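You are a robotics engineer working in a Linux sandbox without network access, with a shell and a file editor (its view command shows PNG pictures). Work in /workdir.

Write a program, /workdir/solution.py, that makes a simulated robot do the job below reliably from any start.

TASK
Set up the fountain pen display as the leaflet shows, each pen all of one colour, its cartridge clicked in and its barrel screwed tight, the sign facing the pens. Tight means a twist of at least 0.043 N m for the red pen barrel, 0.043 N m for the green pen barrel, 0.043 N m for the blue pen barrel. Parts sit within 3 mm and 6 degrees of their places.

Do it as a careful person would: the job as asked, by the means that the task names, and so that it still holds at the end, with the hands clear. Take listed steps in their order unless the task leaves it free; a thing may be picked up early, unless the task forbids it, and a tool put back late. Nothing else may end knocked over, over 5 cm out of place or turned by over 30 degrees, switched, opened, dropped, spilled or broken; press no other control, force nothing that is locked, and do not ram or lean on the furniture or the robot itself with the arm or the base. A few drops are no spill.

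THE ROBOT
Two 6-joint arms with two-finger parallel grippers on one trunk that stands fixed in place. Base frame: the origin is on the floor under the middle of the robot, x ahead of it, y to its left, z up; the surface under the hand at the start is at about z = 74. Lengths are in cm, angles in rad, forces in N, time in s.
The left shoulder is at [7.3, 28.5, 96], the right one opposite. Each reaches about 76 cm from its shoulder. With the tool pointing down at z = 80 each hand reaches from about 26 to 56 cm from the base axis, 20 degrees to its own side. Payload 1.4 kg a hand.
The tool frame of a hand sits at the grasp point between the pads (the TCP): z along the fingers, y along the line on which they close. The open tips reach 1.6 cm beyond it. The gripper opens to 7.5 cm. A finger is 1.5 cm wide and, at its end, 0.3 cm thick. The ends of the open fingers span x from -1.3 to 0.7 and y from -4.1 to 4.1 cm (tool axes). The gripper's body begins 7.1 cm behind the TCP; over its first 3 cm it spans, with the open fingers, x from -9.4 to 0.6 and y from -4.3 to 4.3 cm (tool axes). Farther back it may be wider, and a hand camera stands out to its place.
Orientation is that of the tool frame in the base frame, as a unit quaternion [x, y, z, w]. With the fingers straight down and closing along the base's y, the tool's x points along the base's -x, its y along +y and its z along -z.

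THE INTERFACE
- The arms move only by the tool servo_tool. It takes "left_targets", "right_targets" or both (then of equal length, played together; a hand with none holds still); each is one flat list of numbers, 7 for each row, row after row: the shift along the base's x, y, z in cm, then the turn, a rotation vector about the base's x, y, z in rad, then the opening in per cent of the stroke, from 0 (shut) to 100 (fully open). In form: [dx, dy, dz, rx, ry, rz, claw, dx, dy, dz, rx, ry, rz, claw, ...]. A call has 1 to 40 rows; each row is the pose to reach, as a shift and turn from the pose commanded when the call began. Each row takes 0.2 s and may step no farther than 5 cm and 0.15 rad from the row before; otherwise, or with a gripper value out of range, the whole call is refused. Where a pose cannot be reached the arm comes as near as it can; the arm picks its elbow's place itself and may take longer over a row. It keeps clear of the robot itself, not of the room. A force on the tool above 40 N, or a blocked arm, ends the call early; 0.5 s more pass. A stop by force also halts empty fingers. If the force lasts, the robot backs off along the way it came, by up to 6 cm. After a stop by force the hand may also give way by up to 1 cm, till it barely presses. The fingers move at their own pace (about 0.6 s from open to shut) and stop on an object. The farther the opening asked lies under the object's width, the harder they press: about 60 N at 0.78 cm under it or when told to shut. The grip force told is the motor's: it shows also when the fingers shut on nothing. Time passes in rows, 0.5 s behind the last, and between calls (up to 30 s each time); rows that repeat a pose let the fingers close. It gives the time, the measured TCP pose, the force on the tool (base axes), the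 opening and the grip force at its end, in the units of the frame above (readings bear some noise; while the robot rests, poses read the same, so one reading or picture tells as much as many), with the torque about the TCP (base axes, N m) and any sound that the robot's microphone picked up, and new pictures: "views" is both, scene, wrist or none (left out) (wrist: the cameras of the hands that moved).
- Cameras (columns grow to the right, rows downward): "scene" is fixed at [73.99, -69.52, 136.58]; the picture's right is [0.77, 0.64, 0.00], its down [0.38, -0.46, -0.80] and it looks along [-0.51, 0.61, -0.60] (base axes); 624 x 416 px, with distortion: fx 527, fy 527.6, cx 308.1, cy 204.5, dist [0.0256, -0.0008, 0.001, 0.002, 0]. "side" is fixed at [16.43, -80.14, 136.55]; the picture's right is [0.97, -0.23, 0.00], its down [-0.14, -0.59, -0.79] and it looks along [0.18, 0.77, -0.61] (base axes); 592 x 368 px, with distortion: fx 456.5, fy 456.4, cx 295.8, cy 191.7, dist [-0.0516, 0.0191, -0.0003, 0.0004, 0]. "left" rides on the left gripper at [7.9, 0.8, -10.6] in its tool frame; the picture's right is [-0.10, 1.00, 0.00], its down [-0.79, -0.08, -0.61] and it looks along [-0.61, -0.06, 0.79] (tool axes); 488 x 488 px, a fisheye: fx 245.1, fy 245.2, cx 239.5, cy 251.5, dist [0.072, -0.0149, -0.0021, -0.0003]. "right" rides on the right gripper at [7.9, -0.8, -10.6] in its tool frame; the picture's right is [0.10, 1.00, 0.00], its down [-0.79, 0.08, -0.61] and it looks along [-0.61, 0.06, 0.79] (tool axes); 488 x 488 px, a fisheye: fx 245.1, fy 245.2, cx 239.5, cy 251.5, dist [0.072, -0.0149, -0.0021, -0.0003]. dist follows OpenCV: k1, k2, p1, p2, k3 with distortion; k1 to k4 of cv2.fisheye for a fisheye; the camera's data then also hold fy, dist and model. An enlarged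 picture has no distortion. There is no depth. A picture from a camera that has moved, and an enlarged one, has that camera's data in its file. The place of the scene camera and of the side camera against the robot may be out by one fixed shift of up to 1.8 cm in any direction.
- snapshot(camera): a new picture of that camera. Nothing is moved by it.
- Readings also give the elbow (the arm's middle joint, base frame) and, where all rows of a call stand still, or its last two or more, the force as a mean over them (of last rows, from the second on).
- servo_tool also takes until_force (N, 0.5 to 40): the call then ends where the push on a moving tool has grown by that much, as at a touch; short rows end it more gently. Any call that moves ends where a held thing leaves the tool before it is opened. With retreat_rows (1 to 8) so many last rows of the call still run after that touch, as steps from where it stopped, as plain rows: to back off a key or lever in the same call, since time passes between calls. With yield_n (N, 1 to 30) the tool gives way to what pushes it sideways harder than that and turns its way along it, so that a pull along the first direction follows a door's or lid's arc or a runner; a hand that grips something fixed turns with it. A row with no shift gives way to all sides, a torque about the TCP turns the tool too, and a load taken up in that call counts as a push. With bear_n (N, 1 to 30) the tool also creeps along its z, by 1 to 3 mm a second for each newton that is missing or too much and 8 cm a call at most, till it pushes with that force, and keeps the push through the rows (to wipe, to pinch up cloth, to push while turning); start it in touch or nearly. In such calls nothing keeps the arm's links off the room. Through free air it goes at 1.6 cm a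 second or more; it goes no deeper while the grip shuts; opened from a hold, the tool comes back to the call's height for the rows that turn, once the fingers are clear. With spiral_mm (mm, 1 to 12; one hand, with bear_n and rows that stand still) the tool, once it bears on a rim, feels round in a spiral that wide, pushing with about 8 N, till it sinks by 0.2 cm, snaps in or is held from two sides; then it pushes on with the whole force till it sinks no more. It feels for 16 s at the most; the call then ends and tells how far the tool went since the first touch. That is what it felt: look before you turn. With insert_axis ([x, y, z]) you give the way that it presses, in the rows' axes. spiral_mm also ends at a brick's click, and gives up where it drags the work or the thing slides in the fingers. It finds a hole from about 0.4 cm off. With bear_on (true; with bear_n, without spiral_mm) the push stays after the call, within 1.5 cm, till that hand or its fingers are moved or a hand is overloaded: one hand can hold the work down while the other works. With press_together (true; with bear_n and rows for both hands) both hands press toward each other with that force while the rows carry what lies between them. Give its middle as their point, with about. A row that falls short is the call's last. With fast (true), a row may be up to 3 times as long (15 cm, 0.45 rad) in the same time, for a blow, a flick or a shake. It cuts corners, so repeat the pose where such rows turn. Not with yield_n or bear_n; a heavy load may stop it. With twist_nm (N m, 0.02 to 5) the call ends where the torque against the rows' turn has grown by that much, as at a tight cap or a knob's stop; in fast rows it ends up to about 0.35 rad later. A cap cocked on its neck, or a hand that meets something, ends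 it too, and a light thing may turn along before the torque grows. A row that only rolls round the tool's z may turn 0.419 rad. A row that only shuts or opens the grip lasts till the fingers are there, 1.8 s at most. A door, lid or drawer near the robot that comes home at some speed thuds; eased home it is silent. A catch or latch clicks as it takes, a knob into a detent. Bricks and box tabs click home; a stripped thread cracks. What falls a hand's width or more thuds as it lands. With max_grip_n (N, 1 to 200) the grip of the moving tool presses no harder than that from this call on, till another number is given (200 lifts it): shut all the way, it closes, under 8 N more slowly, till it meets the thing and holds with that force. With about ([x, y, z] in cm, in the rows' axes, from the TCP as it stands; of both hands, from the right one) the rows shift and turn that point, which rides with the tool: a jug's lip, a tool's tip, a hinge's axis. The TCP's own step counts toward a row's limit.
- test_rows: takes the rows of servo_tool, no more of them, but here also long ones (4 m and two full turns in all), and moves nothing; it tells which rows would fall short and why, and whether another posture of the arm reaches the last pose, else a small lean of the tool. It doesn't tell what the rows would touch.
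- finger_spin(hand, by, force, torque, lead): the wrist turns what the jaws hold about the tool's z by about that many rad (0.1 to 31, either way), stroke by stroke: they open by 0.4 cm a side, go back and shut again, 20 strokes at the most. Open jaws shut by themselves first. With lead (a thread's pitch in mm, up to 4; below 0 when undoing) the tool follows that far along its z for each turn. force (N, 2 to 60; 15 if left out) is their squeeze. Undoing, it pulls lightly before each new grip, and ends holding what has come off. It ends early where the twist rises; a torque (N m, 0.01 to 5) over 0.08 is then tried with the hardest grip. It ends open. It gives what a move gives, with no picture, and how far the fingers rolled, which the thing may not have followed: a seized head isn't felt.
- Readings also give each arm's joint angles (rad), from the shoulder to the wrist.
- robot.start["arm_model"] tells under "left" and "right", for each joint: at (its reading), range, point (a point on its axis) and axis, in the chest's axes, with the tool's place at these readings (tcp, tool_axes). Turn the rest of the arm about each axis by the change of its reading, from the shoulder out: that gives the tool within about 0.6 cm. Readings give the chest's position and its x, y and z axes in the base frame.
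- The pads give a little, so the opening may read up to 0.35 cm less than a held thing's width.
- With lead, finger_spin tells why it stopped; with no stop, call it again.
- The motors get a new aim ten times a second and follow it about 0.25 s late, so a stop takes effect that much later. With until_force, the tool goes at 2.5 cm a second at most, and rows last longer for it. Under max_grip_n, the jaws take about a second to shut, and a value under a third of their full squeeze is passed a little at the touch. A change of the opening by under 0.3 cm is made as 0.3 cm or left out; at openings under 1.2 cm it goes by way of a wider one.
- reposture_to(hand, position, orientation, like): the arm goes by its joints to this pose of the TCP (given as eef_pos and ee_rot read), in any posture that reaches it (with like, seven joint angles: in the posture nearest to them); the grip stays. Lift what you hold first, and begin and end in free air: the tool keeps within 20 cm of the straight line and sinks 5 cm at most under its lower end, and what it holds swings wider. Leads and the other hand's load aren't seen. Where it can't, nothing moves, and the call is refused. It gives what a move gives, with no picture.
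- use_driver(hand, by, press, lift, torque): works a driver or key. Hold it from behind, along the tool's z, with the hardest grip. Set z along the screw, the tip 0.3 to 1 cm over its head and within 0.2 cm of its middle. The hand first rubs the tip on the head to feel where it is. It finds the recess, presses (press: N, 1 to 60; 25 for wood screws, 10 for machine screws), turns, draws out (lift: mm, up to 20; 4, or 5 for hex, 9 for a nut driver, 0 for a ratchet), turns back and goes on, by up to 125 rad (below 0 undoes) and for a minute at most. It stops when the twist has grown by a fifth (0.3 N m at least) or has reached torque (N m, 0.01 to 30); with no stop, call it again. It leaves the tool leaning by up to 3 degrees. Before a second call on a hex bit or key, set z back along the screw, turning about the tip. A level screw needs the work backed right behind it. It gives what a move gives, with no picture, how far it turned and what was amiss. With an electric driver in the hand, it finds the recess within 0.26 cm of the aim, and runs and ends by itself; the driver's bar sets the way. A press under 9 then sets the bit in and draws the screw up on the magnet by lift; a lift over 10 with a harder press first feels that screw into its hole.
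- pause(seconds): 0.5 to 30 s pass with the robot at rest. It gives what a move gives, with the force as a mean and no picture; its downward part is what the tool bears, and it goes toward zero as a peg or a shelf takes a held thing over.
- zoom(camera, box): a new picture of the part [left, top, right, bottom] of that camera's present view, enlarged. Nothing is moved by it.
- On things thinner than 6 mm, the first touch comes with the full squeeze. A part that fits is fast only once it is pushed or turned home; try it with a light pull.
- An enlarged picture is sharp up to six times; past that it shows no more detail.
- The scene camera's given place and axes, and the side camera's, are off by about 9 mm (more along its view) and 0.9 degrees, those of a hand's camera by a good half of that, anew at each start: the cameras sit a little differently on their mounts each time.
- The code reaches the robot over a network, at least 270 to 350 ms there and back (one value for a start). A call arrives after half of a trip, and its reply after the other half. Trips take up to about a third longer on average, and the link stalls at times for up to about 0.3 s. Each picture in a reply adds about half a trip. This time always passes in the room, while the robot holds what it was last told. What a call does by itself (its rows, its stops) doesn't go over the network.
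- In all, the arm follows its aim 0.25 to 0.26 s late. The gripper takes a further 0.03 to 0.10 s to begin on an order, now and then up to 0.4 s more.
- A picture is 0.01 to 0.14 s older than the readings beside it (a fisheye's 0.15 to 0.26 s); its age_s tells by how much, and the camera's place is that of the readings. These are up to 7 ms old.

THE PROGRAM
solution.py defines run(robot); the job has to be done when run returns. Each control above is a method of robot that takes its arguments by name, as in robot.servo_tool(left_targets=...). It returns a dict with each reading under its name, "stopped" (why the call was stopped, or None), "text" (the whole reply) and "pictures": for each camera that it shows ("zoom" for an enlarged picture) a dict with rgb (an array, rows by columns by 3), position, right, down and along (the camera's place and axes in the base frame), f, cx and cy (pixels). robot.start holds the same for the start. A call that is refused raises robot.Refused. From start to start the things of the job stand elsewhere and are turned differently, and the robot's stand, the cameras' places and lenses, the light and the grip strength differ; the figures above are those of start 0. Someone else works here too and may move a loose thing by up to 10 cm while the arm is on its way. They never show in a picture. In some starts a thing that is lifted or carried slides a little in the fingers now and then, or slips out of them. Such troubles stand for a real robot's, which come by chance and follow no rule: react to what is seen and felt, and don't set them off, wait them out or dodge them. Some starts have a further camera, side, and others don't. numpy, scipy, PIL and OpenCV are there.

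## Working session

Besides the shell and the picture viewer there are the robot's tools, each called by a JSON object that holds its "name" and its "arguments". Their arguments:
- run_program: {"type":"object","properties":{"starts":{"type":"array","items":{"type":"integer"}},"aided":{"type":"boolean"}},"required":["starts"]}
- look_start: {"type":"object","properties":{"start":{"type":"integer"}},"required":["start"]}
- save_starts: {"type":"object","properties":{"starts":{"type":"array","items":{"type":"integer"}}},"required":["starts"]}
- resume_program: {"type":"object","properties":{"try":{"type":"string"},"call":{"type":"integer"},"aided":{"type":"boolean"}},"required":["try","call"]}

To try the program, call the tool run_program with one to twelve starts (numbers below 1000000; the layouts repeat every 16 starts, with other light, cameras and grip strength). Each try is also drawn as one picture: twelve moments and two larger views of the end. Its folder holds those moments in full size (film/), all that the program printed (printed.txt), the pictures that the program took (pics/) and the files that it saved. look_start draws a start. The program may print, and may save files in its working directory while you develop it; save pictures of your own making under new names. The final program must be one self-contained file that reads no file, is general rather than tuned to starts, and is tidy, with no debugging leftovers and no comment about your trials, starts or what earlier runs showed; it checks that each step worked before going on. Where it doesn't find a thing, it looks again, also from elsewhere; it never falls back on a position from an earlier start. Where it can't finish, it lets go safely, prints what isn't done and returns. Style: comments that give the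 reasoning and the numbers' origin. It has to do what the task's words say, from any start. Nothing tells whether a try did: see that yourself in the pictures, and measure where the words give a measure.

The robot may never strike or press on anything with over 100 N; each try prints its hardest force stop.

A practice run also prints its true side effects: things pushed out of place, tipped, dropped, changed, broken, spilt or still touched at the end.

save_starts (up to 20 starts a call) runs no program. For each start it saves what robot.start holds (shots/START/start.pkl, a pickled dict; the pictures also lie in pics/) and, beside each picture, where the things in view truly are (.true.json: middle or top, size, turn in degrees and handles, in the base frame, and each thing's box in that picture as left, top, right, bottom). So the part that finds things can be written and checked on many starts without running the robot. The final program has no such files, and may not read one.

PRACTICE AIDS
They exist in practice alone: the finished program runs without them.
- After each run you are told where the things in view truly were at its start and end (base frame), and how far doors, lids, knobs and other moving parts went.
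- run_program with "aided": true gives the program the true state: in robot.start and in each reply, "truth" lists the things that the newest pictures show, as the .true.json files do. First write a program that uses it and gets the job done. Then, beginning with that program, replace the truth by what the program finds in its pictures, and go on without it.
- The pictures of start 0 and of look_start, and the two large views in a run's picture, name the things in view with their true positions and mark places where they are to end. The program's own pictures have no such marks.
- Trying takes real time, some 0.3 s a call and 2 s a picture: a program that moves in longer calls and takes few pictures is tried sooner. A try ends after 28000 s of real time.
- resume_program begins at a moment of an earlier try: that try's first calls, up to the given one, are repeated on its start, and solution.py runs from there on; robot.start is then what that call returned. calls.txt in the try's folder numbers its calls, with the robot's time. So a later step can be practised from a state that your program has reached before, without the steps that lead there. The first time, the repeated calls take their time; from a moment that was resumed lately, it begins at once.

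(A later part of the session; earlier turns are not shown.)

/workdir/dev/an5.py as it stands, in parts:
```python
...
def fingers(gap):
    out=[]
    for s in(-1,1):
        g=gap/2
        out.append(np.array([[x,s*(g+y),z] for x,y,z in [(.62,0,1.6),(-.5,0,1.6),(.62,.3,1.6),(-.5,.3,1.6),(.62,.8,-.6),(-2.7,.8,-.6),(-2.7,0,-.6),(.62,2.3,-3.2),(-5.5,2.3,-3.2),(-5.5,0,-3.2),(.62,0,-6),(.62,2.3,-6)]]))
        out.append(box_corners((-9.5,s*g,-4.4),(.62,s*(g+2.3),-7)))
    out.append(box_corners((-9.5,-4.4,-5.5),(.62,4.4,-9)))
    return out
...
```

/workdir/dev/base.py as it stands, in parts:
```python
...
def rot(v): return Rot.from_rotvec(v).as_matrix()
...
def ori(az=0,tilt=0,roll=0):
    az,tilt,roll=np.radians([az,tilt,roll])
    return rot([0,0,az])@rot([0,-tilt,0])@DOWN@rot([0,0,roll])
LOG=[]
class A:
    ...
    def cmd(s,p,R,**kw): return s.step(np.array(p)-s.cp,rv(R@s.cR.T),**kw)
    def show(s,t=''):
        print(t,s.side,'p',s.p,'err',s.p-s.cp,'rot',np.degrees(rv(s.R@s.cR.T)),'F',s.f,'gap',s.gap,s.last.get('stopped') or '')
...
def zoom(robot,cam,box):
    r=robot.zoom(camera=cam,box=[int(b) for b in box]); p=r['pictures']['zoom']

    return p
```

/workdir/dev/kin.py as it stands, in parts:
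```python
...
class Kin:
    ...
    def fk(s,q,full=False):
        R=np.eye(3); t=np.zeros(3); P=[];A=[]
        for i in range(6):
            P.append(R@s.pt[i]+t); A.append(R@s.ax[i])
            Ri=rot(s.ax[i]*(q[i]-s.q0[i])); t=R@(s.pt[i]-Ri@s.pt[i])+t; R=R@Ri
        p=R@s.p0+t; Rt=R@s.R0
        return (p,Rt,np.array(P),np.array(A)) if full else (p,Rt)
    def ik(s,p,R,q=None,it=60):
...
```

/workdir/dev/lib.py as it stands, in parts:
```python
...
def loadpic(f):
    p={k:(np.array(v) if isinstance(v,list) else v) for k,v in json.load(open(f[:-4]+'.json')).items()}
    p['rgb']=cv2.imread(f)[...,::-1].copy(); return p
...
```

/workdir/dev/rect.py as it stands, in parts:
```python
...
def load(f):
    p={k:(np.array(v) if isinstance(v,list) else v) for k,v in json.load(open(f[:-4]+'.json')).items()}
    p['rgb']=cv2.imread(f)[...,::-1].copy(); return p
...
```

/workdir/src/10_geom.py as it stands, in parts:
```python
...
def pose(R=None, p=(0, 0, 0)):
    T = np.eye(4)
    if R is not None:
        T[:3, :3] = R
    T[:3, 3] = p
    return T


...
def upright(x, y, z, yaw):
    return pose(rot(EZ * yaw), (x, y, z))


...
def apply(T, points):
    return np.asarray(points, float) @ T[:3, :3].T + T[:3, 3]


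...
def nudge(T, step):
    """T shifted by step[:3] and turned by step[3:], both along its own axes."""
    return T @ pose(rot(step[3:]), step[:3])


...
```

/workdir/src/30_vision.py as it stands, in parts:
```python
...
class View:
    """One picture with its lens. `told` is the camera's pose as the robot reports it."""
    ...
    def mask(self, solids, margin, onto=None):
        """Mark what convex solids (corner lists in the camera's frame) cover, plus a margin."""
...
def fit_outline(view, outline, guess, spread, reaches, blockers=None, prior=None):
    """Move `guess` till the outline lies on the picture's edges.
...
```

```bash
cd /workdir
cat > dev/e5.py <<'EOF'
def run(robot):
    R=A(robot,'right'); L=A(robot,'left'); k=Kin(robot.start,'right')
    L.cmd([30,30,95],ori())
    R.cmd([40,-8,90],ori(25)); R.cmd([40,-8,85],ori(25),hold=2)
    q0,_=k.ik(R.cp,R.cR,R.q)
    amp=np.array([.016,.03,.03,.022,.022,.022])
    tri=lambda t: 2/np.pi*np.arcsin(np.sin(2*np.pi*t))
    for i in range(41):
        q=q0+amp*tri(i/32)*np.array([1,1,-1,-1,1,1]); p,O=k.fk(q)
        R.cmd(p,O,hold=1); zoom(robot,'right',[110,70,370,330]); LOG[-1]['pic']=True; LOG[-1]['qc']=q
    out=open('log.txt','w')
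    # handover geometry: giver left, fingers level; taker right from above
    R.cmd([38,-15,92],ori(30))
    L.cmd([36,10,92],ori(-30))
    G=ori(-45,60,0)
    L.cmd([38,-2,88],G,opening=17,hold=2); L.show()
    nibp=L.cp+1.0*G[:,2]; s=G[:,0]
    print('s',s,file=out)
    L.cmd([38,-2,88],ori(-45,0,90),hold=2); L.show()
    G=rot([0,0,np.radians(-45)])@rot([np.radians(-60),0,0])@ori(0,0,-90)
    L.cmd([38,-2,88],ori(-45,0,0),hold=2);L.cmd([38,-2,88],ori(-45,0,-90),hold=2); L.cmd([38,-2,88],G,hold=2); L.show(); print(G,L.q,L.last['text'],file=out)
    pickle.dump(LOG,open('log.pkl','wb'))
EOF
sed -n '1,/^if __name__/p' dev/kin.py | head -n -1 > dev/kin0.py; cat dev/base.py dev/kin0.py dev/e5.py > solution.py
```

```text
(no output)
```

{"name": "run_program", "arguments": {"starts": [0]}}

```text
start 0: the program ran to its end; ended at 93 s after 92 calls; force stops 0; side effects: none; picture: runs/007_start0/film.png
truly, at the start (base frame, cm): wooden pen stand middle [44.3, -6.9, 76.0], turned 69.0 degrees; red nib unit middle [27.9, 26.2, 74.7], turned 131.0 degrees; green nib unit middle [21.9, -2.6, 74.7], turned -111.0 degrees; blue nib unit middle [50.8, 26.6, 74.7], turned -18.0 degrees; header sign middle [43.5, 25.0, 80.6], turned -101.0 degrees; square ink bottle middle [30.3, -7.1, 76.8], turned -156.0 degrees; red ink cartridge middle [29.9, -40.4, 76.9], turned -88.0 degrees; red pen barrel middle [35.7, -35.0, 80.2], turned -88.0 degrees; green ink cartridge middle [29.6, -30.0, 76.9], turned -88.0 degrees; green pen barrel middle [35.6, -29.8, 80.2], turned -88.0 degrees; blue ink cartridge middle [29.7, -35.2, 76.9], turned -88.0 degrees; blue pen barrel middle [35.9, -40.2, 80.2], turned -88.0 degrees; barrel holder middle [32.7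, -35.1, 75.8], turned -88.0 degrees; nib holder middle [39.9, 25.7, 75.9], turned -101.0 degrees; fountain pen leaflet middle [68.9, -10.6, 87.3], turned -87.0 degrees
truly, at the end (base frame, cm): wooden pen stand middle [44.3, -6.9, 76.0], turned 69.0 degrees; red nib unit middle [27.9, 26.2, 74.7], turned 131.0 degrees; green nib unit middle [21.9, -2.6, 74.7], turned -111.0 degrees; blue nib unit middle [50.8, 26.6, 74.7], turned -18.0 degrees; header sign middle [43.5, 25.0, 80.6], turned -101.0 degrees; square ink bottle middle [30.3, -7.1, 76.8], turned -156.0 degrees; red ink cartridge middle [29.9, -40.4, 76.9], turned -88.0 degrees; red pen barrel middle [35.7, -35.0, 80.2], turned -88.0 degrees; green ink cartridge middle [29.6, -30.0, 76.9], turned -88.0 degrees; green pen barrel middle [35.6, -29.8, 80.2], turned -88.0 degrees; blue ink cartridge middle [29.7, -35.2, 76.9], turned -88.0 degrees; blue pen barrel middle [35.9, -40.2, 80.2], turned -88.0 degrees; barrel holder middle [32.7, -35.1, 75.8], turned -88.0 degrees; nib holder middle [39.9, 25.7, 75.9], turned -101.0 degrees; fountain pen leaflet middle [68.9, -10.6, 87.3], turned -87.0 degrees
 left p [38.34 -2.06 88.61] err [ 0.34 -0.06  0.61] rot [-0.56  0.    0.31] F [0.4 0.4 0.6] gap 1.32 
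 left p [38.15 -1.79 88.61] err [0.15 0.21 0.61] rot [-15.61  -0.34  18.64] F [-2.6  2.2  0.4] gap 1.32 
 left p [37.9  -1.92 88.31] err [-0.1   0.08  0.31] rot [ -92.44 -113.4   -68.46] F [-1.9  0.2  0.4] gap 1.32
```

```bash
cd /workdir; sed -n '1,/^ims=/p' dev/an5.py | head -n -1 > dev/st0.py; cat > dev/an7.py <<'EOF'
exec(open('dev/st0.py').read())
np.set_printoptions(precision=1,suppress=True,linewidth=170,formatter={'float':lambda x:'%5.1f'%x})
P=sorted(glob.glob('runs/007*'))[0]+'/'; log=[l for l in pickle.load(open(P+'log.pkl','rb')) if l.get('pic')]
fs=sorted(glob.glob(P+'pics/*zoom.png')); k=Kin(pickle.load(open('shots/0/start.pkl','rb')),'right')
S=upright(44.3,-6.9,78,69*DEG); C=np.eye(4); rows=[]
for l,f in zip(log,fs):
    v=View(loadpic(f)); r=l['r']; q=np.array(r['right_joint angles'])[[0,1,3,4,5,6]]
    tool=pose(Rotation.from_quat(r['right_ee_rot']).as_matrix(),r['right_eef_pos'])
    if not rows: M=nudge(inv(tool)@v.told,[.45,-.39,-.42,-.004,0,0]); M0=inv(tool)@v.told
    v.hidden=v.mask([apply(inv(M),c) for c in fingers(7.5)],.3)
    fit=fit_outline(v,stand,inv(v.told@C)@S,[3,3,3,.1,.1,.1],[2,2,1.2,.7,.4,.2,.1,.1]); C=inv(v.told)@S@inv(fit.T)
    true=S@inv(fit.T)@inv(M); qt,_=k.ik(true[:3,3],true[:3,:3],q)
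    rows.append((l['qc'],q,qt,fit.agree))
qc,q,qt,ag=map(np.array,zip(*rows)); off=(qt-q).mean(0)
for i in range(len(q)): print('%2d'%i,'q',1000*(q[i]-qc[0]),'cmd-q',1000*(qc[i]-q[i]),'true-q',1000*(qt[i]-q[i]-off))
EOF
python3 dev/an7.py; cat runs/007*/log.txt | head -20
```

```text
 0 q [ -4.0 -15.3  -1.4   1.2  -4.8   4.7] cmd-q [  4.0  15.3   1.4  -1.2   4.8  -4.7] true-q [ -3.3   2.6  -6.9   7.3  -1.1   1.9]
 1 q [ -1.0  -5.3  -1.4   3.2   0.2   6.7] cmd-q [  3.0   9.1  -2.4  -5.9   2.6  -3.9] true-q [ -3.2   0.5  -2.2   1.4  -1.1  -0.6]
 2 q [ -1.0  -1.3  -5.4   3.2   0.2   6.7] cmd-q [  5.0   8.8  -2.1  -8.7   5.3  -1.2] true-q [ -1.7   0.3  -0.2   0.5  -1.1  -0.7]
 3 q [  3.0   1.7  -7.4   1.2   3.2   8.7] cmd-q [  3.0   9.6  -3.9  -9.4   5.1  -0.4] true-q [ -2.6  -0.2  -1.5   2.0  -1.5  -0.2]
 4 q [  3.0   1.7  -8.4 -12.8   3.2   9.7] cmd-q [  5.0  13.3  -6.6   1.8   7.8   1.3] true-q [ -2.4   0.5  -1.5   2.9  -0.6  -1.2]
 5 q [  4.0   1.7  -7.4 -12.8   3.2   9.7] cmd-q [  6.0  17.1 -11.4  -0.9  10.6   4.1] true-q [ -2.7   0.8  -2.2   2.5  -0.3  -0.9]
 6 q [  6.0  10.7 -10.4 -13.8   9.2   9.7] cmd-q [  6.0  11.8 -12.1  -2.7   7.3   6.8] true-q [ -2.3  -0.3  -3.3   3.0  -1.7   0.2]
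 7 q [  8.0  14.7 -17.4 -13.8   9.2  11.7] cmd-q [  6.0  11.6  -8.9  -5.4  10.1   7.6] true-q [ -2.4   0.4  -3.9   3.1  -1.6  -0.6]
 8 q [ 15.0  21.7 -24.4 -13.8  19.2  15.7] cmd-q [  1.0   8.3  -5.6  -8.2   2.8   6.3] true-q [ -3.7  -0.7  -2.0   2.3  -2.8  -1.3]
 9 q [ 13.0  21.7 -24.4 -13.8  17.2  16.7] cmd-q [  1.0   4.6  -1.9  -5.4   2.1   2.6] true-q [ -1.7  -0.2  -2.8   2.4  -0.9  -0.2]
10 q [ 11.0  19.7 -24.4 -13.8  17.2  16.7] cmd-q [  1.0   2.8   1.9  -2.7  -0.7  -0.2] true-q [  0.8   1.0  -0.2   1.1   0.1   0.5]
11 q [ 11.0  21.7 -12.4 -19.8  17.2  16.7] cmd-q [ -1.0  -2.9  -6.4   6.1  -3.4  -2.9] true-q [  0.6  -0.9  -0.7   3.0  -0.3   0.3]
12 q [  8.0  19.7 -12.4 -12.8  12.2  16.7] cmd-q [ -0.0  -4.7  -2.6   1.8  -1.2  -5.7] true-q [  3.6   1.1  -0.9   0.3   1.8   0.2]
13 q [  8.0  19.7 -12.4 -12.8  12.2  16.7] cmd-q [ -2.0  -8.4   1.1   4.6  -3.9  -8.4] true-q [  3.4   0.2   0.8  -0.8   1.9  -0.2]
14 q [  6.0  19.7  -8.4  -8.8  10.2   8.7] cmd-q [ -2.0 -12.2   0.9   3.3  -4.7  -3.2] true-q [  4.3  -0.2  -1.2  -1.7   1.3   0.4]
15 q [  6.0  17.7  -7.4  -8.8  10.2   8.7] cmd-q [ -4.0 -13.9   3.6   6.1  -7.4  -5.9] true-q [  3.3   0.2   0.7  -1.5   0.7  -0.6]
16 q [  4.0  15.7  -7.4  -5.8   7.2   8.7] cmd-q [ -4.0 -15.7   7.4   5.8  -7.2  -8.7] true-q [  3.0   1.2   2.4  -3.0   2.3  -0.1]
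17 q [  3.0  12.7  -1.4  -5.8   7.2   8.7] cmd-q [ -5.0 -16.4   5.1   8.6  -9.9 -11.4] true-q [  3.7  -0.9   1.7  -2.6   2.2  -0.2]
18 q [  3.0   5.7   8.6  -5.8   7.2   6.7] cmd-q [ -7.0 -13.2  -1.1  11.3 -12.7 -12.2] true-q [  2.4  -0.8   3.3  -2.1   2.3   0.3]
19 q [ -2.0   0.7  13.6   1.2  -4.8  -5.3] cmd-q [ -4.0 -11.9  -2.4   7.1  -3.4  -2.9] true-q [  2.2  -0.0   1.5  -3.0   2.2   0.3]
20 q [ -4.0  -1.3  15.6   1.2  -4.8  -5.3] cmd-q [ -4.0 -13.7  -0.6   9.8  -6.2  -5.7] true-q [  3.0  -0.7   3.7  -3.6   2.5   0.1]
21 q [ -4.0  -6.3  19.6   8.2  -6.8  -5.3] cmd-q [ -6.0 -12.4  -0.9   5.6  -6.9  -8.4] true-q [  2.9  -1.7   4.9  -5.9   3.7   0.1]
22 q [ -6.0  -6.3  19.6   8.2  -4.8  -7.3] cmd-q [ -6.0 -16.2   2.9   8.3 -11.7  -9.2] true-q [  3.1  -1.1   3.3  -3.5   1.2   1.1]
23 q [-11.0 -15.3  29.6  15.2 -15.8 -11.3] cmd-q [ -3.0 -10.9  -3.4   4.1  -3.4  -7.9] true-q [  3.6  -0.9   1.4  -2.7   2.0   0.9]
24 q [-11.0 -17.3  29.6  17.2 -15.8 -11.3] cmd-q [ -5.0 -12.7   0.4   4.8  -6.2 -10.7] true-q [  3.3   0.7   2.0  -4.3   1.9   0.6]
25 q [-11.0 -17.3  29.6  15.2 -15.8 -11.3] cmd-q [ -3.0  -8.9  -3.4   4.1  -3.4  -7.9] true-q [  3.1   0.3   2.2  -2.6   2.0   0.6]
26 q [-11.0 -17.3  29.6  15.2 -15.8 -11.3] cmd-q [ -1.0  -5.2  -7.1   1.3  -0.7  -5.2] true-q [  3.0   0.1   2.3  -2.9   2.0   0.6]
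27 q [-11.0 -17.3  24.6  14.2 -15.8 -11.3] cmd-q [  1.0  -1.4  -5.9  -0.4   2.1  -2.4] true-q [  2.9   0.3   1.7  -1.6   1.9   0.7]
28 q [ -8.0 -17.3  24.6  14.2 -11.8 -11.3] cmd-q [ -0.0   2.3  -9.6  -3.2   0.8   0.3] true-q [ -0.1  -0.2   2.6  -2.6  -0.2   0.6]
29 q [ -8.0 -17.3  13.6  14.2 -11.8 -11.3] cmd-q [  2.0   6.1  -2.4  -5.9   3.6   3.1] true-q [ -0.3   0.0   1.9  -2.1  -0.7   0.3]
30 q [ -6.0 -12.3   6.6  12.2  -8.8 -11.3] cmd-q [  2.0   4.8   0.9  -6.7   3.3   5.8] true-q [ -2.2  -0.4   2.4  -0.6  -1.8   0.4]
31 q [ -6.0 -10.3   3.6  12.2  -8.8 -11.3] cmd-q [  4.0   6.6   0.1  -9.4   6.1   8.6] true-q [ -2.1   0.6   0.0   0.3  -2.0   0.4]
32 q [ -2.0  -8.3   3.6   3.2  -4.8  -4.3] cmd-q [  2.0   8.3  -3.6  -3.2   4.8   4.3] true-q [ -3.8  -0.8  -1.0  -0.8  -1.8  -1.0]
33 q [ -2.0  -5.3  -0.4   1.2  -4.8  -4.3] cmd-q [  4.0   9.1  -3.4  -3.9   7.6   7.1] true-q [ -2.3   1.1  -0.4   0.5  -1.7   0.3]
34 q [ -1.0  -3.3  -0.4  -1.8  -3.8  -2.3] cmd-q [  5.0  10.8  -7.1  -3.7   9.3   7.8] true-q [ -1.4  -1.5   1.2   1.1  -0.2  -1.3]
35 q [  3.0   0.7  -1.4  -3.8   2.2   4.7] cmd-q [  3.0  10.6  -9.9  -4.4   6.1   3.6] true-q [ -3.1  -1.3  -0.8   1.7  -1.7  -0.9]
36 q [  3.0   7.7 -10.4  -3.8   2.2   4.7] cmd-q [  5.0   7.3  -4.6  -7.2   8.8   6.3] true-q [ -2.8  -0.5  -1.6   2.4  -1.5  -0.4]
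37 q [  4.0   7.7 -12.4 -13.8   3.2   4.7] cmd-q [  6.0  11.1  -6.4   0.1  10.6   9.1] true-q [ -1.9  -0.1  -0.3   1.7  -1.3   0.4]
38 q [  4.0   7.7 -10.4 -13.8   3.2   6.7] cmd-q [  8.0  14.8 -12.1  -2.7  13.3   9.8] true-q [ -1.4   0.4  -2.9   1.9  -1.7  -1.3]
39 q [ 10.0   8.7 -12.4 -17.8  14.2  16.7] cmd-q [  4.0  17.6 -13.9  -1.4   5.1   2.6] true-q [ -2.4   0.9  -0.7   3.5  -2.3   0.2]
40 q [ 10.0  17.7 -19.4 -17.8  14.2  16.7] cmd-q [  6.0  12.3 -10.6  -4.2   7.8   5.3] true-q [ -2.2   0.4  -2.8   3.1  -2.1   0.3]
s [-0.35  0.35 -0.87]
[[-0.35 -0.71 -0.61]
 [-0.35  0.71 -0.61]
 [ 0.87 -0.   -0.5 ]] [ 0.48  0.89  1.19  1.27  0.39 -1.58] time_s: 92.9
left_eef_pos: [37.9, -1.92, 88.31]
left_ee_rot: [0.675, 0.479, -0.519, 0.213]
left_wrist_force: [-1.9, 0.2, 0.4]
left_mean force: [-2.23, 0.28, 0.14]
left_torque: [0.04, -0.01, -0.03]
left_finger_gap: 1.32
left_grasp_force: 0.0
left_joint angles: [0.476, 0.894, 0.0, 1.194, 1.272, 0.389, -1.58]
left_elbow: [26.01, 19.59, 112.61]
right_eef_pos: [38.07, -15.1, 91.63]
right_ee_rot: [-0.26, 0.966, -0.005, -0.002]
right_wrist_force: [1.0, 1.1, 0.6]
right_mean force: [0.97, 0.74, 0.17]
right_torque: [-0.07, 0.01, 0.0]
right_finger_gap: 7.49
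right_grasp_force: 0.0
```

```bash
cd /workdir && ls -la . src dev runs
```

```text
.:
total 44
drwxr-xr-x  8 agent agent 4096 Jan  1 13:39 .
drwxr-xr-x 22 root  root  4096 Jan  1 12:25 ..
drwxr-xr-x  2 agent agent 4096 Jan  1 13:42 dev
drwxr-xr-x  2 agent agent 4096 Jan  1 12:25 pics
drwxr-xr-x 10 agent agent 4096 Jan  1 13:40 runs
drwxr-xr-x 18 agent agent 4096 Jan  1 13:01 shots
-rw-r--r--  1 agent agent 4894 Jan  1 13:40 solution.py
drwxr-xr-x  2 agent agent 4096 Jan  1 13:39 src
drwxr-xr-x  3 agent agent 4096 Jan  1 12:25 start0

dev:
total 24696
drwxr-xr-x 2 agent agent    4096 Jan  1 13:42 .
drwxr-xr-x 8 agent agent    4096 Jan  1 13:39 ..
-rw-r--r-- 1 agent agent 2503553 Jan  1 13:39 a.png
-rw-r--r-- 1 agent agent     510 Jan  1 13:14 an1.py
-rw-r--r-- 1 agent agent    1779 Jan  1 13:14 an2.py
-rw-r--r-- 1 agent agent     646 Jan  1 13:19 an3.py
-rw-r--r-- 1 agent agent    1192 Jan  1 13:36 an4.py
-rw-r--r-- 1 agent agent    2035 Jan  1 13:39 an5.py
-rw-r--r-- 1 agent agent    1782 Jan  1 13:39 an6.py
-rw-r--r-- 1 agent agent    1140 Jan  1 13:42 an7.py
-rw-r--r-- 1 agent agent    2370 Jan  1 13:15 base.py
-rw-r--r-- 1 agent agent  133099 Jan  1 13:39 cal.pkl
-rw-r--r-- 1 agent agent    1048 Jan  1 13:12 e1.py
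-rw-r--r-- 1 agent agent    1936 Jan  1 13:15 e2.py
-rw-r--r-- 1 agent agent    1119 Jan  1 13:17 e3.py
-rw-r--r-- 1 agent agent    1510 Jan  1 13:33 e4.py
-rw-r--r-- 1 agent agent    1126 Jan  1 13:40 e5.py
-rw-r--r-- 1 agent agent    2059 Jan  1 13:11 kin.py
-rw-r--r-- 1 agent agent    1398 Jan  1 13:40 kin0.py
-rw-r--r-- 1 agent agent    1345 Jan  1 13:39 lib.py
-rw-r--r-- 1 agent agent 2736823 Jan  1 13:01 m_left0.png
-rw-r--r-- 1 agent agent 2681893 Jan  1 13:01 m_left1.png
-rw-r--r-- 1 agent agent 2635996 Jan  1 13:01 m_right0.png
-rw-r--r-- 1 agent agent 2704064 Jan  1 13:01 m_right1.png
-rw-r--r-- 1 agent agent 3015400 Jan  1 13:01 m_scene0.png
-rw-r--r-- 1 agent agent 3186822 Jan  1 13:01 m_scene1.png
-rw-r--r-- 1 agent agent 2856934 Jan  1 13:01 m_side0.png
-rw-r--r-- 1 agent agent 2714043 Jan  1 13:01 m_side1.png
-rw-r--r-- 1 agent agent     624 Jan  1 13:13 mont.py
-rw-r--r-- 1 agent agent    1782 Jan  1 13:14 rect.py
-rw-r--r-- 1 agent agent     955 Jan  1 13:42 st0.py
-rw-r--r-- 1 agent agent     191 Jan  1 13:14 truth.py
-rw-r--r-- 1 agent agent     434 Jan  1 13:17 zat.py

runs:
total 40
drwxr-xr-x 10 agent agent 4096 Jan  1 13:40 .
drwxr-xr-x  8 agent agent 4096 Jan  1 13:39 ..
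drwxr-xr-x  4 agent agent 4096 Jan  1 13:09 002_start11
drwxr-xr-x  4 agent agent 4096 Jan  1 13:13 003_start0
drwxr-xr-x  4 agent agent 4096 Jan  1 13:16 004_start11
drwxr-xr-x  4 agent agent 4096 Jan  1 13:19 005_start11
drwxr-xr-x  4 agent agent 4096 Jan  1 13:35 006_start0
drwxr-xr-x  4 agent agent 4096 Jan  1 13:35 006_start16
drwxr-xr-x  4 agent agent 4096 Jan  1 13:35 006_start32
drwxr-xr-x  4 agent agent 4096 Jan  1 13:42 007_start0

src:
total 24
drwxr-xr-x 2 agent agent  4096 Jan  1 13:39 .
drwxr-xr-x 8 agent agent  4096 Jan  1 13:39 ..
-rw-r--r-- 1 agent agent  2104 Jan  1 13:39 10_geom.py
-rw-r--r-- 1 agent agent 10255 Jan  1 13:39 30_vision.py
```

```bash
cd /workdir && cat src/10_geom.py src/30_vision.py
```

```text
import itertools
import math

import cv2
import numpy as np
from scipy.spatial.transform import Rotation

# ----------------------------------------------------------------------------------------------
# Geometry. Lengths in cm; a pose is a 4 x 4 matrix that maps a thing's own frame into another.
# ----------------------------------------------------------------------------------------------

EX, EY, EZ = np.eye(3)
DEG = math.pi / 180


def unit(v):
    v = np.asarray(v, float)
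    return v / np.maximum(np.linalg.norm(v, axis=-1, keepdims=True), 1e-12)


def norm(v):
    return float(np.linalg.norm(v))


def wrap(angle, period=2 * math.pi):
    return (angle + period / 2) % period - period / 2


def rot(v):
    return cv2.Rodrigues(np.asarray(v, float))[0]


def rotvec(R):
    return Rotation.from_matrix(R[:3, :3]).as_rotvec()


def pose(R=None, p=(0, 0, 0)):
    T = np.eye(4)
    if R is not None:
        T[:3, :3] = R
    T[:3, 3] = p
    return T


def shift(x=0.0, y=0.0, z=0.0):
    return pose(None, (x, y, z))


def turn(v):
    return pose(rot(v))


def upright(x, y, z, yaw):
    return pose(rot(EZ * yaw), (x, y, z))


def inv(T):
    return pose(T[:3, :3].T, -T[:3, :3].T @ T[:3, 3])


def apply(T, points):
    return np.asarray(points, float) @ T[:3, :3].T + T[:3, 3]


def yaw_of(T):
    return math.atan2(T[1, 0], T[0, 0])


def lean_of(T):
    """Angle between a pose's z and the vertical."""
    return math.acos(np.clip(T[2, 2], -1, 1))


def swing(a, b):
    """The shortest rotation that takes direction a to direction b."""
    axis = np.cross(a, b)
    return rot(unit(axis) * math.atan2(norm(axis), np.dot(a, b)))


def nudge(T, step):
    """T shifted by step[:3] and turned by step[3:], both along its own axes."""
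    return T @ pose(rot(step[3:]), step[:3])


def gap_between(A, B):
    """The step that nudges pose A onto pose B."""
    D = inv(A) @ B
    return np.r_[D[:3, 3], rotvec(D)]


def blend(A, B, part):
    return nudge(A, gap_between(A, B) * part)


def box_corners(low, high):
    return np.array(list(itertools.product(*zip(low, high))), float)

# ----------------------------------------------------------------------------------------------
# Pictures, and fitting a known outline to one.
# ----------------------------------------------------------------------------------------------


class View:
    """One picture with its lens. `told` is the camera's pose as the robot reports it."""

    def __init__(self, picture):
        self.rgb = np.asarray(picture["rgb"], np.float32)
        self.size = np.array(self.rgb.shape[1::-1])
        axes = np.array([picture["right"], picture["down"], picture["along"]], float).T
        self.told = pose(Rotation.from_matrix(axes).as_matrix(), picture["position"])
        self.f = np.array([picture["f"], picture.get("fy", picture["f"])], float)
        self.centre = np.array([picture["cx"], picture["cy"]], float)
        self.dist = None if picture.get("dist") is None else np.asarray(picture["dist"], float)
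        self.fisheye = picture.get("model") == "fisheye"
        self.hidden = np.zeros(self.rgb.shape[:2], np.uint8)
        self._blurred = {}

    def pixels(self, points):
        """Points in the camera's frame -> pixels."""
        P = np.asarray(points, float)
        if self.fisheye:
            r = np.maximum(np.hypot(P[..., 0], P[..., 1]), 1e-9)
            t = np.arctan2(r, P[..., 2])
            bent = t * np.polyval(np.r_[self.dist[3::-1], 1], t * t)
            return P[..., :2] * (bent / r)[..., None] * self.f + self.centre
        u = P[..., :2] / np.maximum(P[..., 2:], 0.05)
        if self.dist is not None:
            k1, k2, p1, p2 = self.dist[:4]
            x, y = u[..., 0], u[..., 1]
            r2 = np.minimum(x * x + y * y, 2.0)
            s = 1 + k1 * r2 + k2 * r2 * r2
            u = np.stack([x * s + 2 * p1 * x * y + p2 * (r2 + 2 * x * x),
                          y * s + p1 * (r2 + 2 * y * y) + 2 * p2 * x * y], -1)
        return u * self.f + self.centre

    def blurred(self, sigma):
        if sigma not in self._blurred:
            self._blurred[sigma] = cv2.GaussianBlur(self.rgb, (0, 0), sigma)
        return self._blurred[sigma]

    def sample(self, uv, sigma=0.7):
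        uv = np.asarray(uv, np.float32)
        grid = uv.reshape(len(uv), -1, 2)
        found = cv2.remap(self.blurred(sigma), grid[..., 0], grid[..., 1], cv2.INTER_LINEAR,
                          borderMode=cv2.BORDER_REPLICATE)
        return found.reshape(uv.shape[:-1] + (3,))

    def shows(self, uv, hidden=None):
        """Which pixels lie in the picture and are not behind something known."""
        hidden = self.hidden if hidden is None else hidden
        inside = np.all((uv > 2) & (uv < self.size - 3), axis=-1)
        if self.fisheye:
            inside &= np.linalg.norm(uv - self.centre, axis=-1) < 0.55 * self.size[0]
        at = np.clip(uv, 0, self.size - 1).astype(int)
        return inside & (hidden[at[..., 1], at[..., 0]] == 0)

    def mask(self, solids, margin, onto=None):
        """Mark what convex solids (corner lists in the camera's frame) cover, plus a margin."""
        out = np.zeros_like(self.hidden) if onto is None else onto.copy()
        for corners in solids:
            corners = corners[corners[:, 2] > 0.5]
            if len(corners) < 3:
                continue
            hull = cv2.convexHull(np.clip(self.pixels(corners), -9999, 9999).astype(np.int32))
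            cv2.fillConvexPoly(out, hull, 1)
            rim = margin * self.f[0] / np.linalg.norm(corners, axis=1).mean()
            cv2.polylines(out, [hull], True, 1, int(min(2 * rim + 2, 200)))
        return out


# How the colour changes when an edge is crossed outward; ANY accepts every change.
ANY = np.zeros(3)
LIGHTER = unit([1, 1, 1])
DARKER = -LIGHTER


def edge_rows(points, along, outward, change, weight=1.0):
    """An outline is an array with one row per sample: place, tangent, outward, change, weight."""
    rows = np.zeros((len(points), 13))
    rows[:, :3], rows[:, 3:6], rows[:, 6:9] = points, along, outward
    rows[:, 9:12], rows[:, 12] = change, weight
    return rows


def line_edge(a, b, outward, change, step, weight=1.0):
    a, b = np.asarray(a, float), np.asarray(b, float)
    n = max(2, round(norm(b - a) / step))
    part = (np.arange(n) + 1) / (n + 1)
    return edge_rows(a + np.outer(part, b - a), unit(b - a), outward, change, weight)


def polygon_edge(corners, change, step, weight=1.0):
    """A level polygon, its corners counter-clockwise."""
    corners = np.asarray(corners, float)
    return np.vstack([line_edge(a, b, unit(np.cross(b - a, EZ)), change, step, weight)
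                      for a, b in zip(corners, np.roll(corners, -1, axis=0))])


def circle_edge(centre, radius, change, n, weight=1.0, start=0.0, span=2 * math.pi):
    a = start + span * (np.arange(n) + 0.5) / n
    out = np.c_[np.cos(a), np.sin(a), np.zeros(n)]
    return edge_rows(np.asarray(centre, float) + radius * out, np.cross(EZ, out), out, change, weight)


def rectangle(x, y, z, half_x, half_y):
    return np.array([[x - half_x, y - half_y, z], [x + half_x, y - half_y, z],
                     [x + half_x, y + half_y, z], [x - half_x, y + half_y, z]])


def ring_points(x, y, z, radius, n, start=0.0):
    a = start + 2 * math.pi * np.arange(n) / n
    return np.c_[x + radius * np.cos(a), y + radius * np.sin(a), np.full(n, float(z))]


def find_edges(view, uv, normal, change, reach):
    """Along each normal, the two likeliest edges: their offsets (pixels) and strengths."""
    step = 1.0 if reach <= 14 else 2.0 if reach <= 40 else 3.0
    s = np.arange(-math.ceil(reach / step) - 2, math.ceil(reach / step) + 3) * step
    line = uv[:, None] + s[None, :, None] * normal[:, None]
    side = np.c_[-normal[:, 1], normal[:, 0]][:, None] * 1.3 * step
    profile = sum(view.sample(line + k * side, 0.7 * step) for k in (-1, 0, 1)) / 3
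    signed = np.any(change != 0, axis=1)[:, None]

    def slope(values):
        g = values[:, 2:] - values[:, :-2]
        return np.where(signed, np.einsum("nsc,nc->ns", g, change), np.linalg.norm(g, axis=2))

    # Ratios of brightness rank the edges, as they stay the same in shadow. Plain differences
    # place them, as the lens blurs those evenly.
    ratio, plain = slope(np.log(profile + 14)), slope(profile)
    rank = np.where(np.abs(ratio) > 0, ratio, 0)[:, 1:-1]
    peak = (rank >= ratio[:, :-2]) & (rank > ratio[:, 2:]) & (rank > 0.035)
    score = np.where(peak, np.minimum(rank, 0.3) + 0.1 * rank, 0) * np.exp(-0.5 * (s[2:-2] / reach) ** 2)
    offsets, strengths, row = [], [], np.arange(len(uv))
    for _ in range(2):
        k = score.argmax(axis=1)
        strengths.append(np.where(score[row, k] > 0, rank[row, k], 0))
        score[row, k] = 0
        near = np.clip(k[:, None] + np.arange(3), 1, plain.shape[1] - 2)
        j = near[row, np.take_along_axis(np.abs(plain), near, 1).argmax(axis=1)]
        a, b, c = (np.abs(plain[row, j + d]) for d in (-1, 0, 1))
        offsets.append(s[j + 1] + step * np.clip(0.5 * (c - a) / np.maximum(2 * b - a - c, 1e-6), -1, 1))
    return np.array(offsets).T, np.array(strengths).T


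class Fit:
    """A thing's pose in a camera's frame, with how well the picture bears it out."""

    def __init__(self, T, spread, agree=0.0, count=0, info=None):
        self.T, self.agree, self.count = T, agree, count
        self.info = np.zeros((6, 6)) if info is None else info
        self.sigma = np.sqrt(np.diag(np.linalg.inv(self.info + np.diag(np.asarray(spread, float) ** -2))))


def fit_outline(view, outline, guess, spread, reaches, blockers=None, prior=None):
    """Move `guess` till the outline lies on the picture's edges.

    outline(eye) gives the edges seen from a point of the thing's frame. `spread` tells how far
    the pose may lie from `prior` (else the guess), along and about its own axes. `reaches` are
    the search distances in cm, wide to narrow. `blockers` are solids in the thing's frame.
    """
    T, prior = guess.copy(), guess if prior is None else prior
    stiffness = np.diag(np.asarray(spread, float) ** -2)
    result = Fit(T, spread)
    for reach_cm in reaches:
        edges = outline(inv(T)[:3, 3])
        hidden = view.mask([apply(T, b) for b in blockers], 0.1, view.hidden) if blockers else view.hidden
        P = apply(T, edges[:, :3])
        uv = view.pixels(P)
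        tangent = view.pixels(apply(T, edges[:, :3] + 0.01 * edges[:, 3:6])) - uv
        outward = view.pixels(apply(T, edges[:, :3] + 0.01 * edges[:, 6:9])) - uv
        normal = unit(np.c_[-tangent[:, 1], tangent[:, 0]])
        normal *= np.where((normal * outward).sum(axis=1) < 0, -1, 1)[:, None]
        seen = view.shows(uv, hidden) & (P[:, 2] > 1)
        if seen.sum() < 8:
            return Fit(T, spread)
        edges, uv, normal = edges[seen], uv[seen], normal[seen]
        per_cm = view.f[0] / np.median(np.linalg.norm(P[seen], axis=1))
        reach = max(2.0, reach_cm * per_cm)
        offsets, strengths = find_edges(view, uv, normal, edges[:, 9:12], reach)
        strengths *= view.shows(uv[:, None] + offsets[..., None] * normal[:, None], hidden)
        row = np.arange(len(uv))
        for part in (0.5, 0.3, 0.2, 0.13, 0.13):
            scale = max(0.45, part * reach)
            now = view.pixels(apply(T, edges[:, :3]))
            miss = offsets - ((now - uv) * normal).sum(axis=1)[:, None]
            trust = np.minimum(strengths / 0.15, 1) / (1 + (miss / (1.5 * scale)) ** 2) ** 2
            best = trust.argmax(axis=1)
            miss, trust = miss[row, best], trust[row, best]
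            J = np.array([((view.pixels(apply(nudge(T, 1e-4 * e), edges[:, :3])) - now) * normal).sum(axis=1)
                          for e in np.eye(6)]).T / 1e-4
            # Neighbouring samples share their errors, so each counts for a quarter.
            w = 0.25 * trust * edges[:, 12] / scale ** 2
            info = J.T @ (J * w[:, None])
            T = nudge(T, np.linalg.solve(info + stiffness, J.T @ (w * miss) + stiffness @ gap_between(T, prior)))
        good = (np.abs(miss) < max(1.2, 0.012 * per_cm)) & (strengths[row, best] > 0)
        result = Fit(T, spread, float(np.average(good, weights=edges[:, 12])), int(good.sum()), info)
        result.debug = (uv, normal, offsets[row, best], good, miss, edges)
    return result
```

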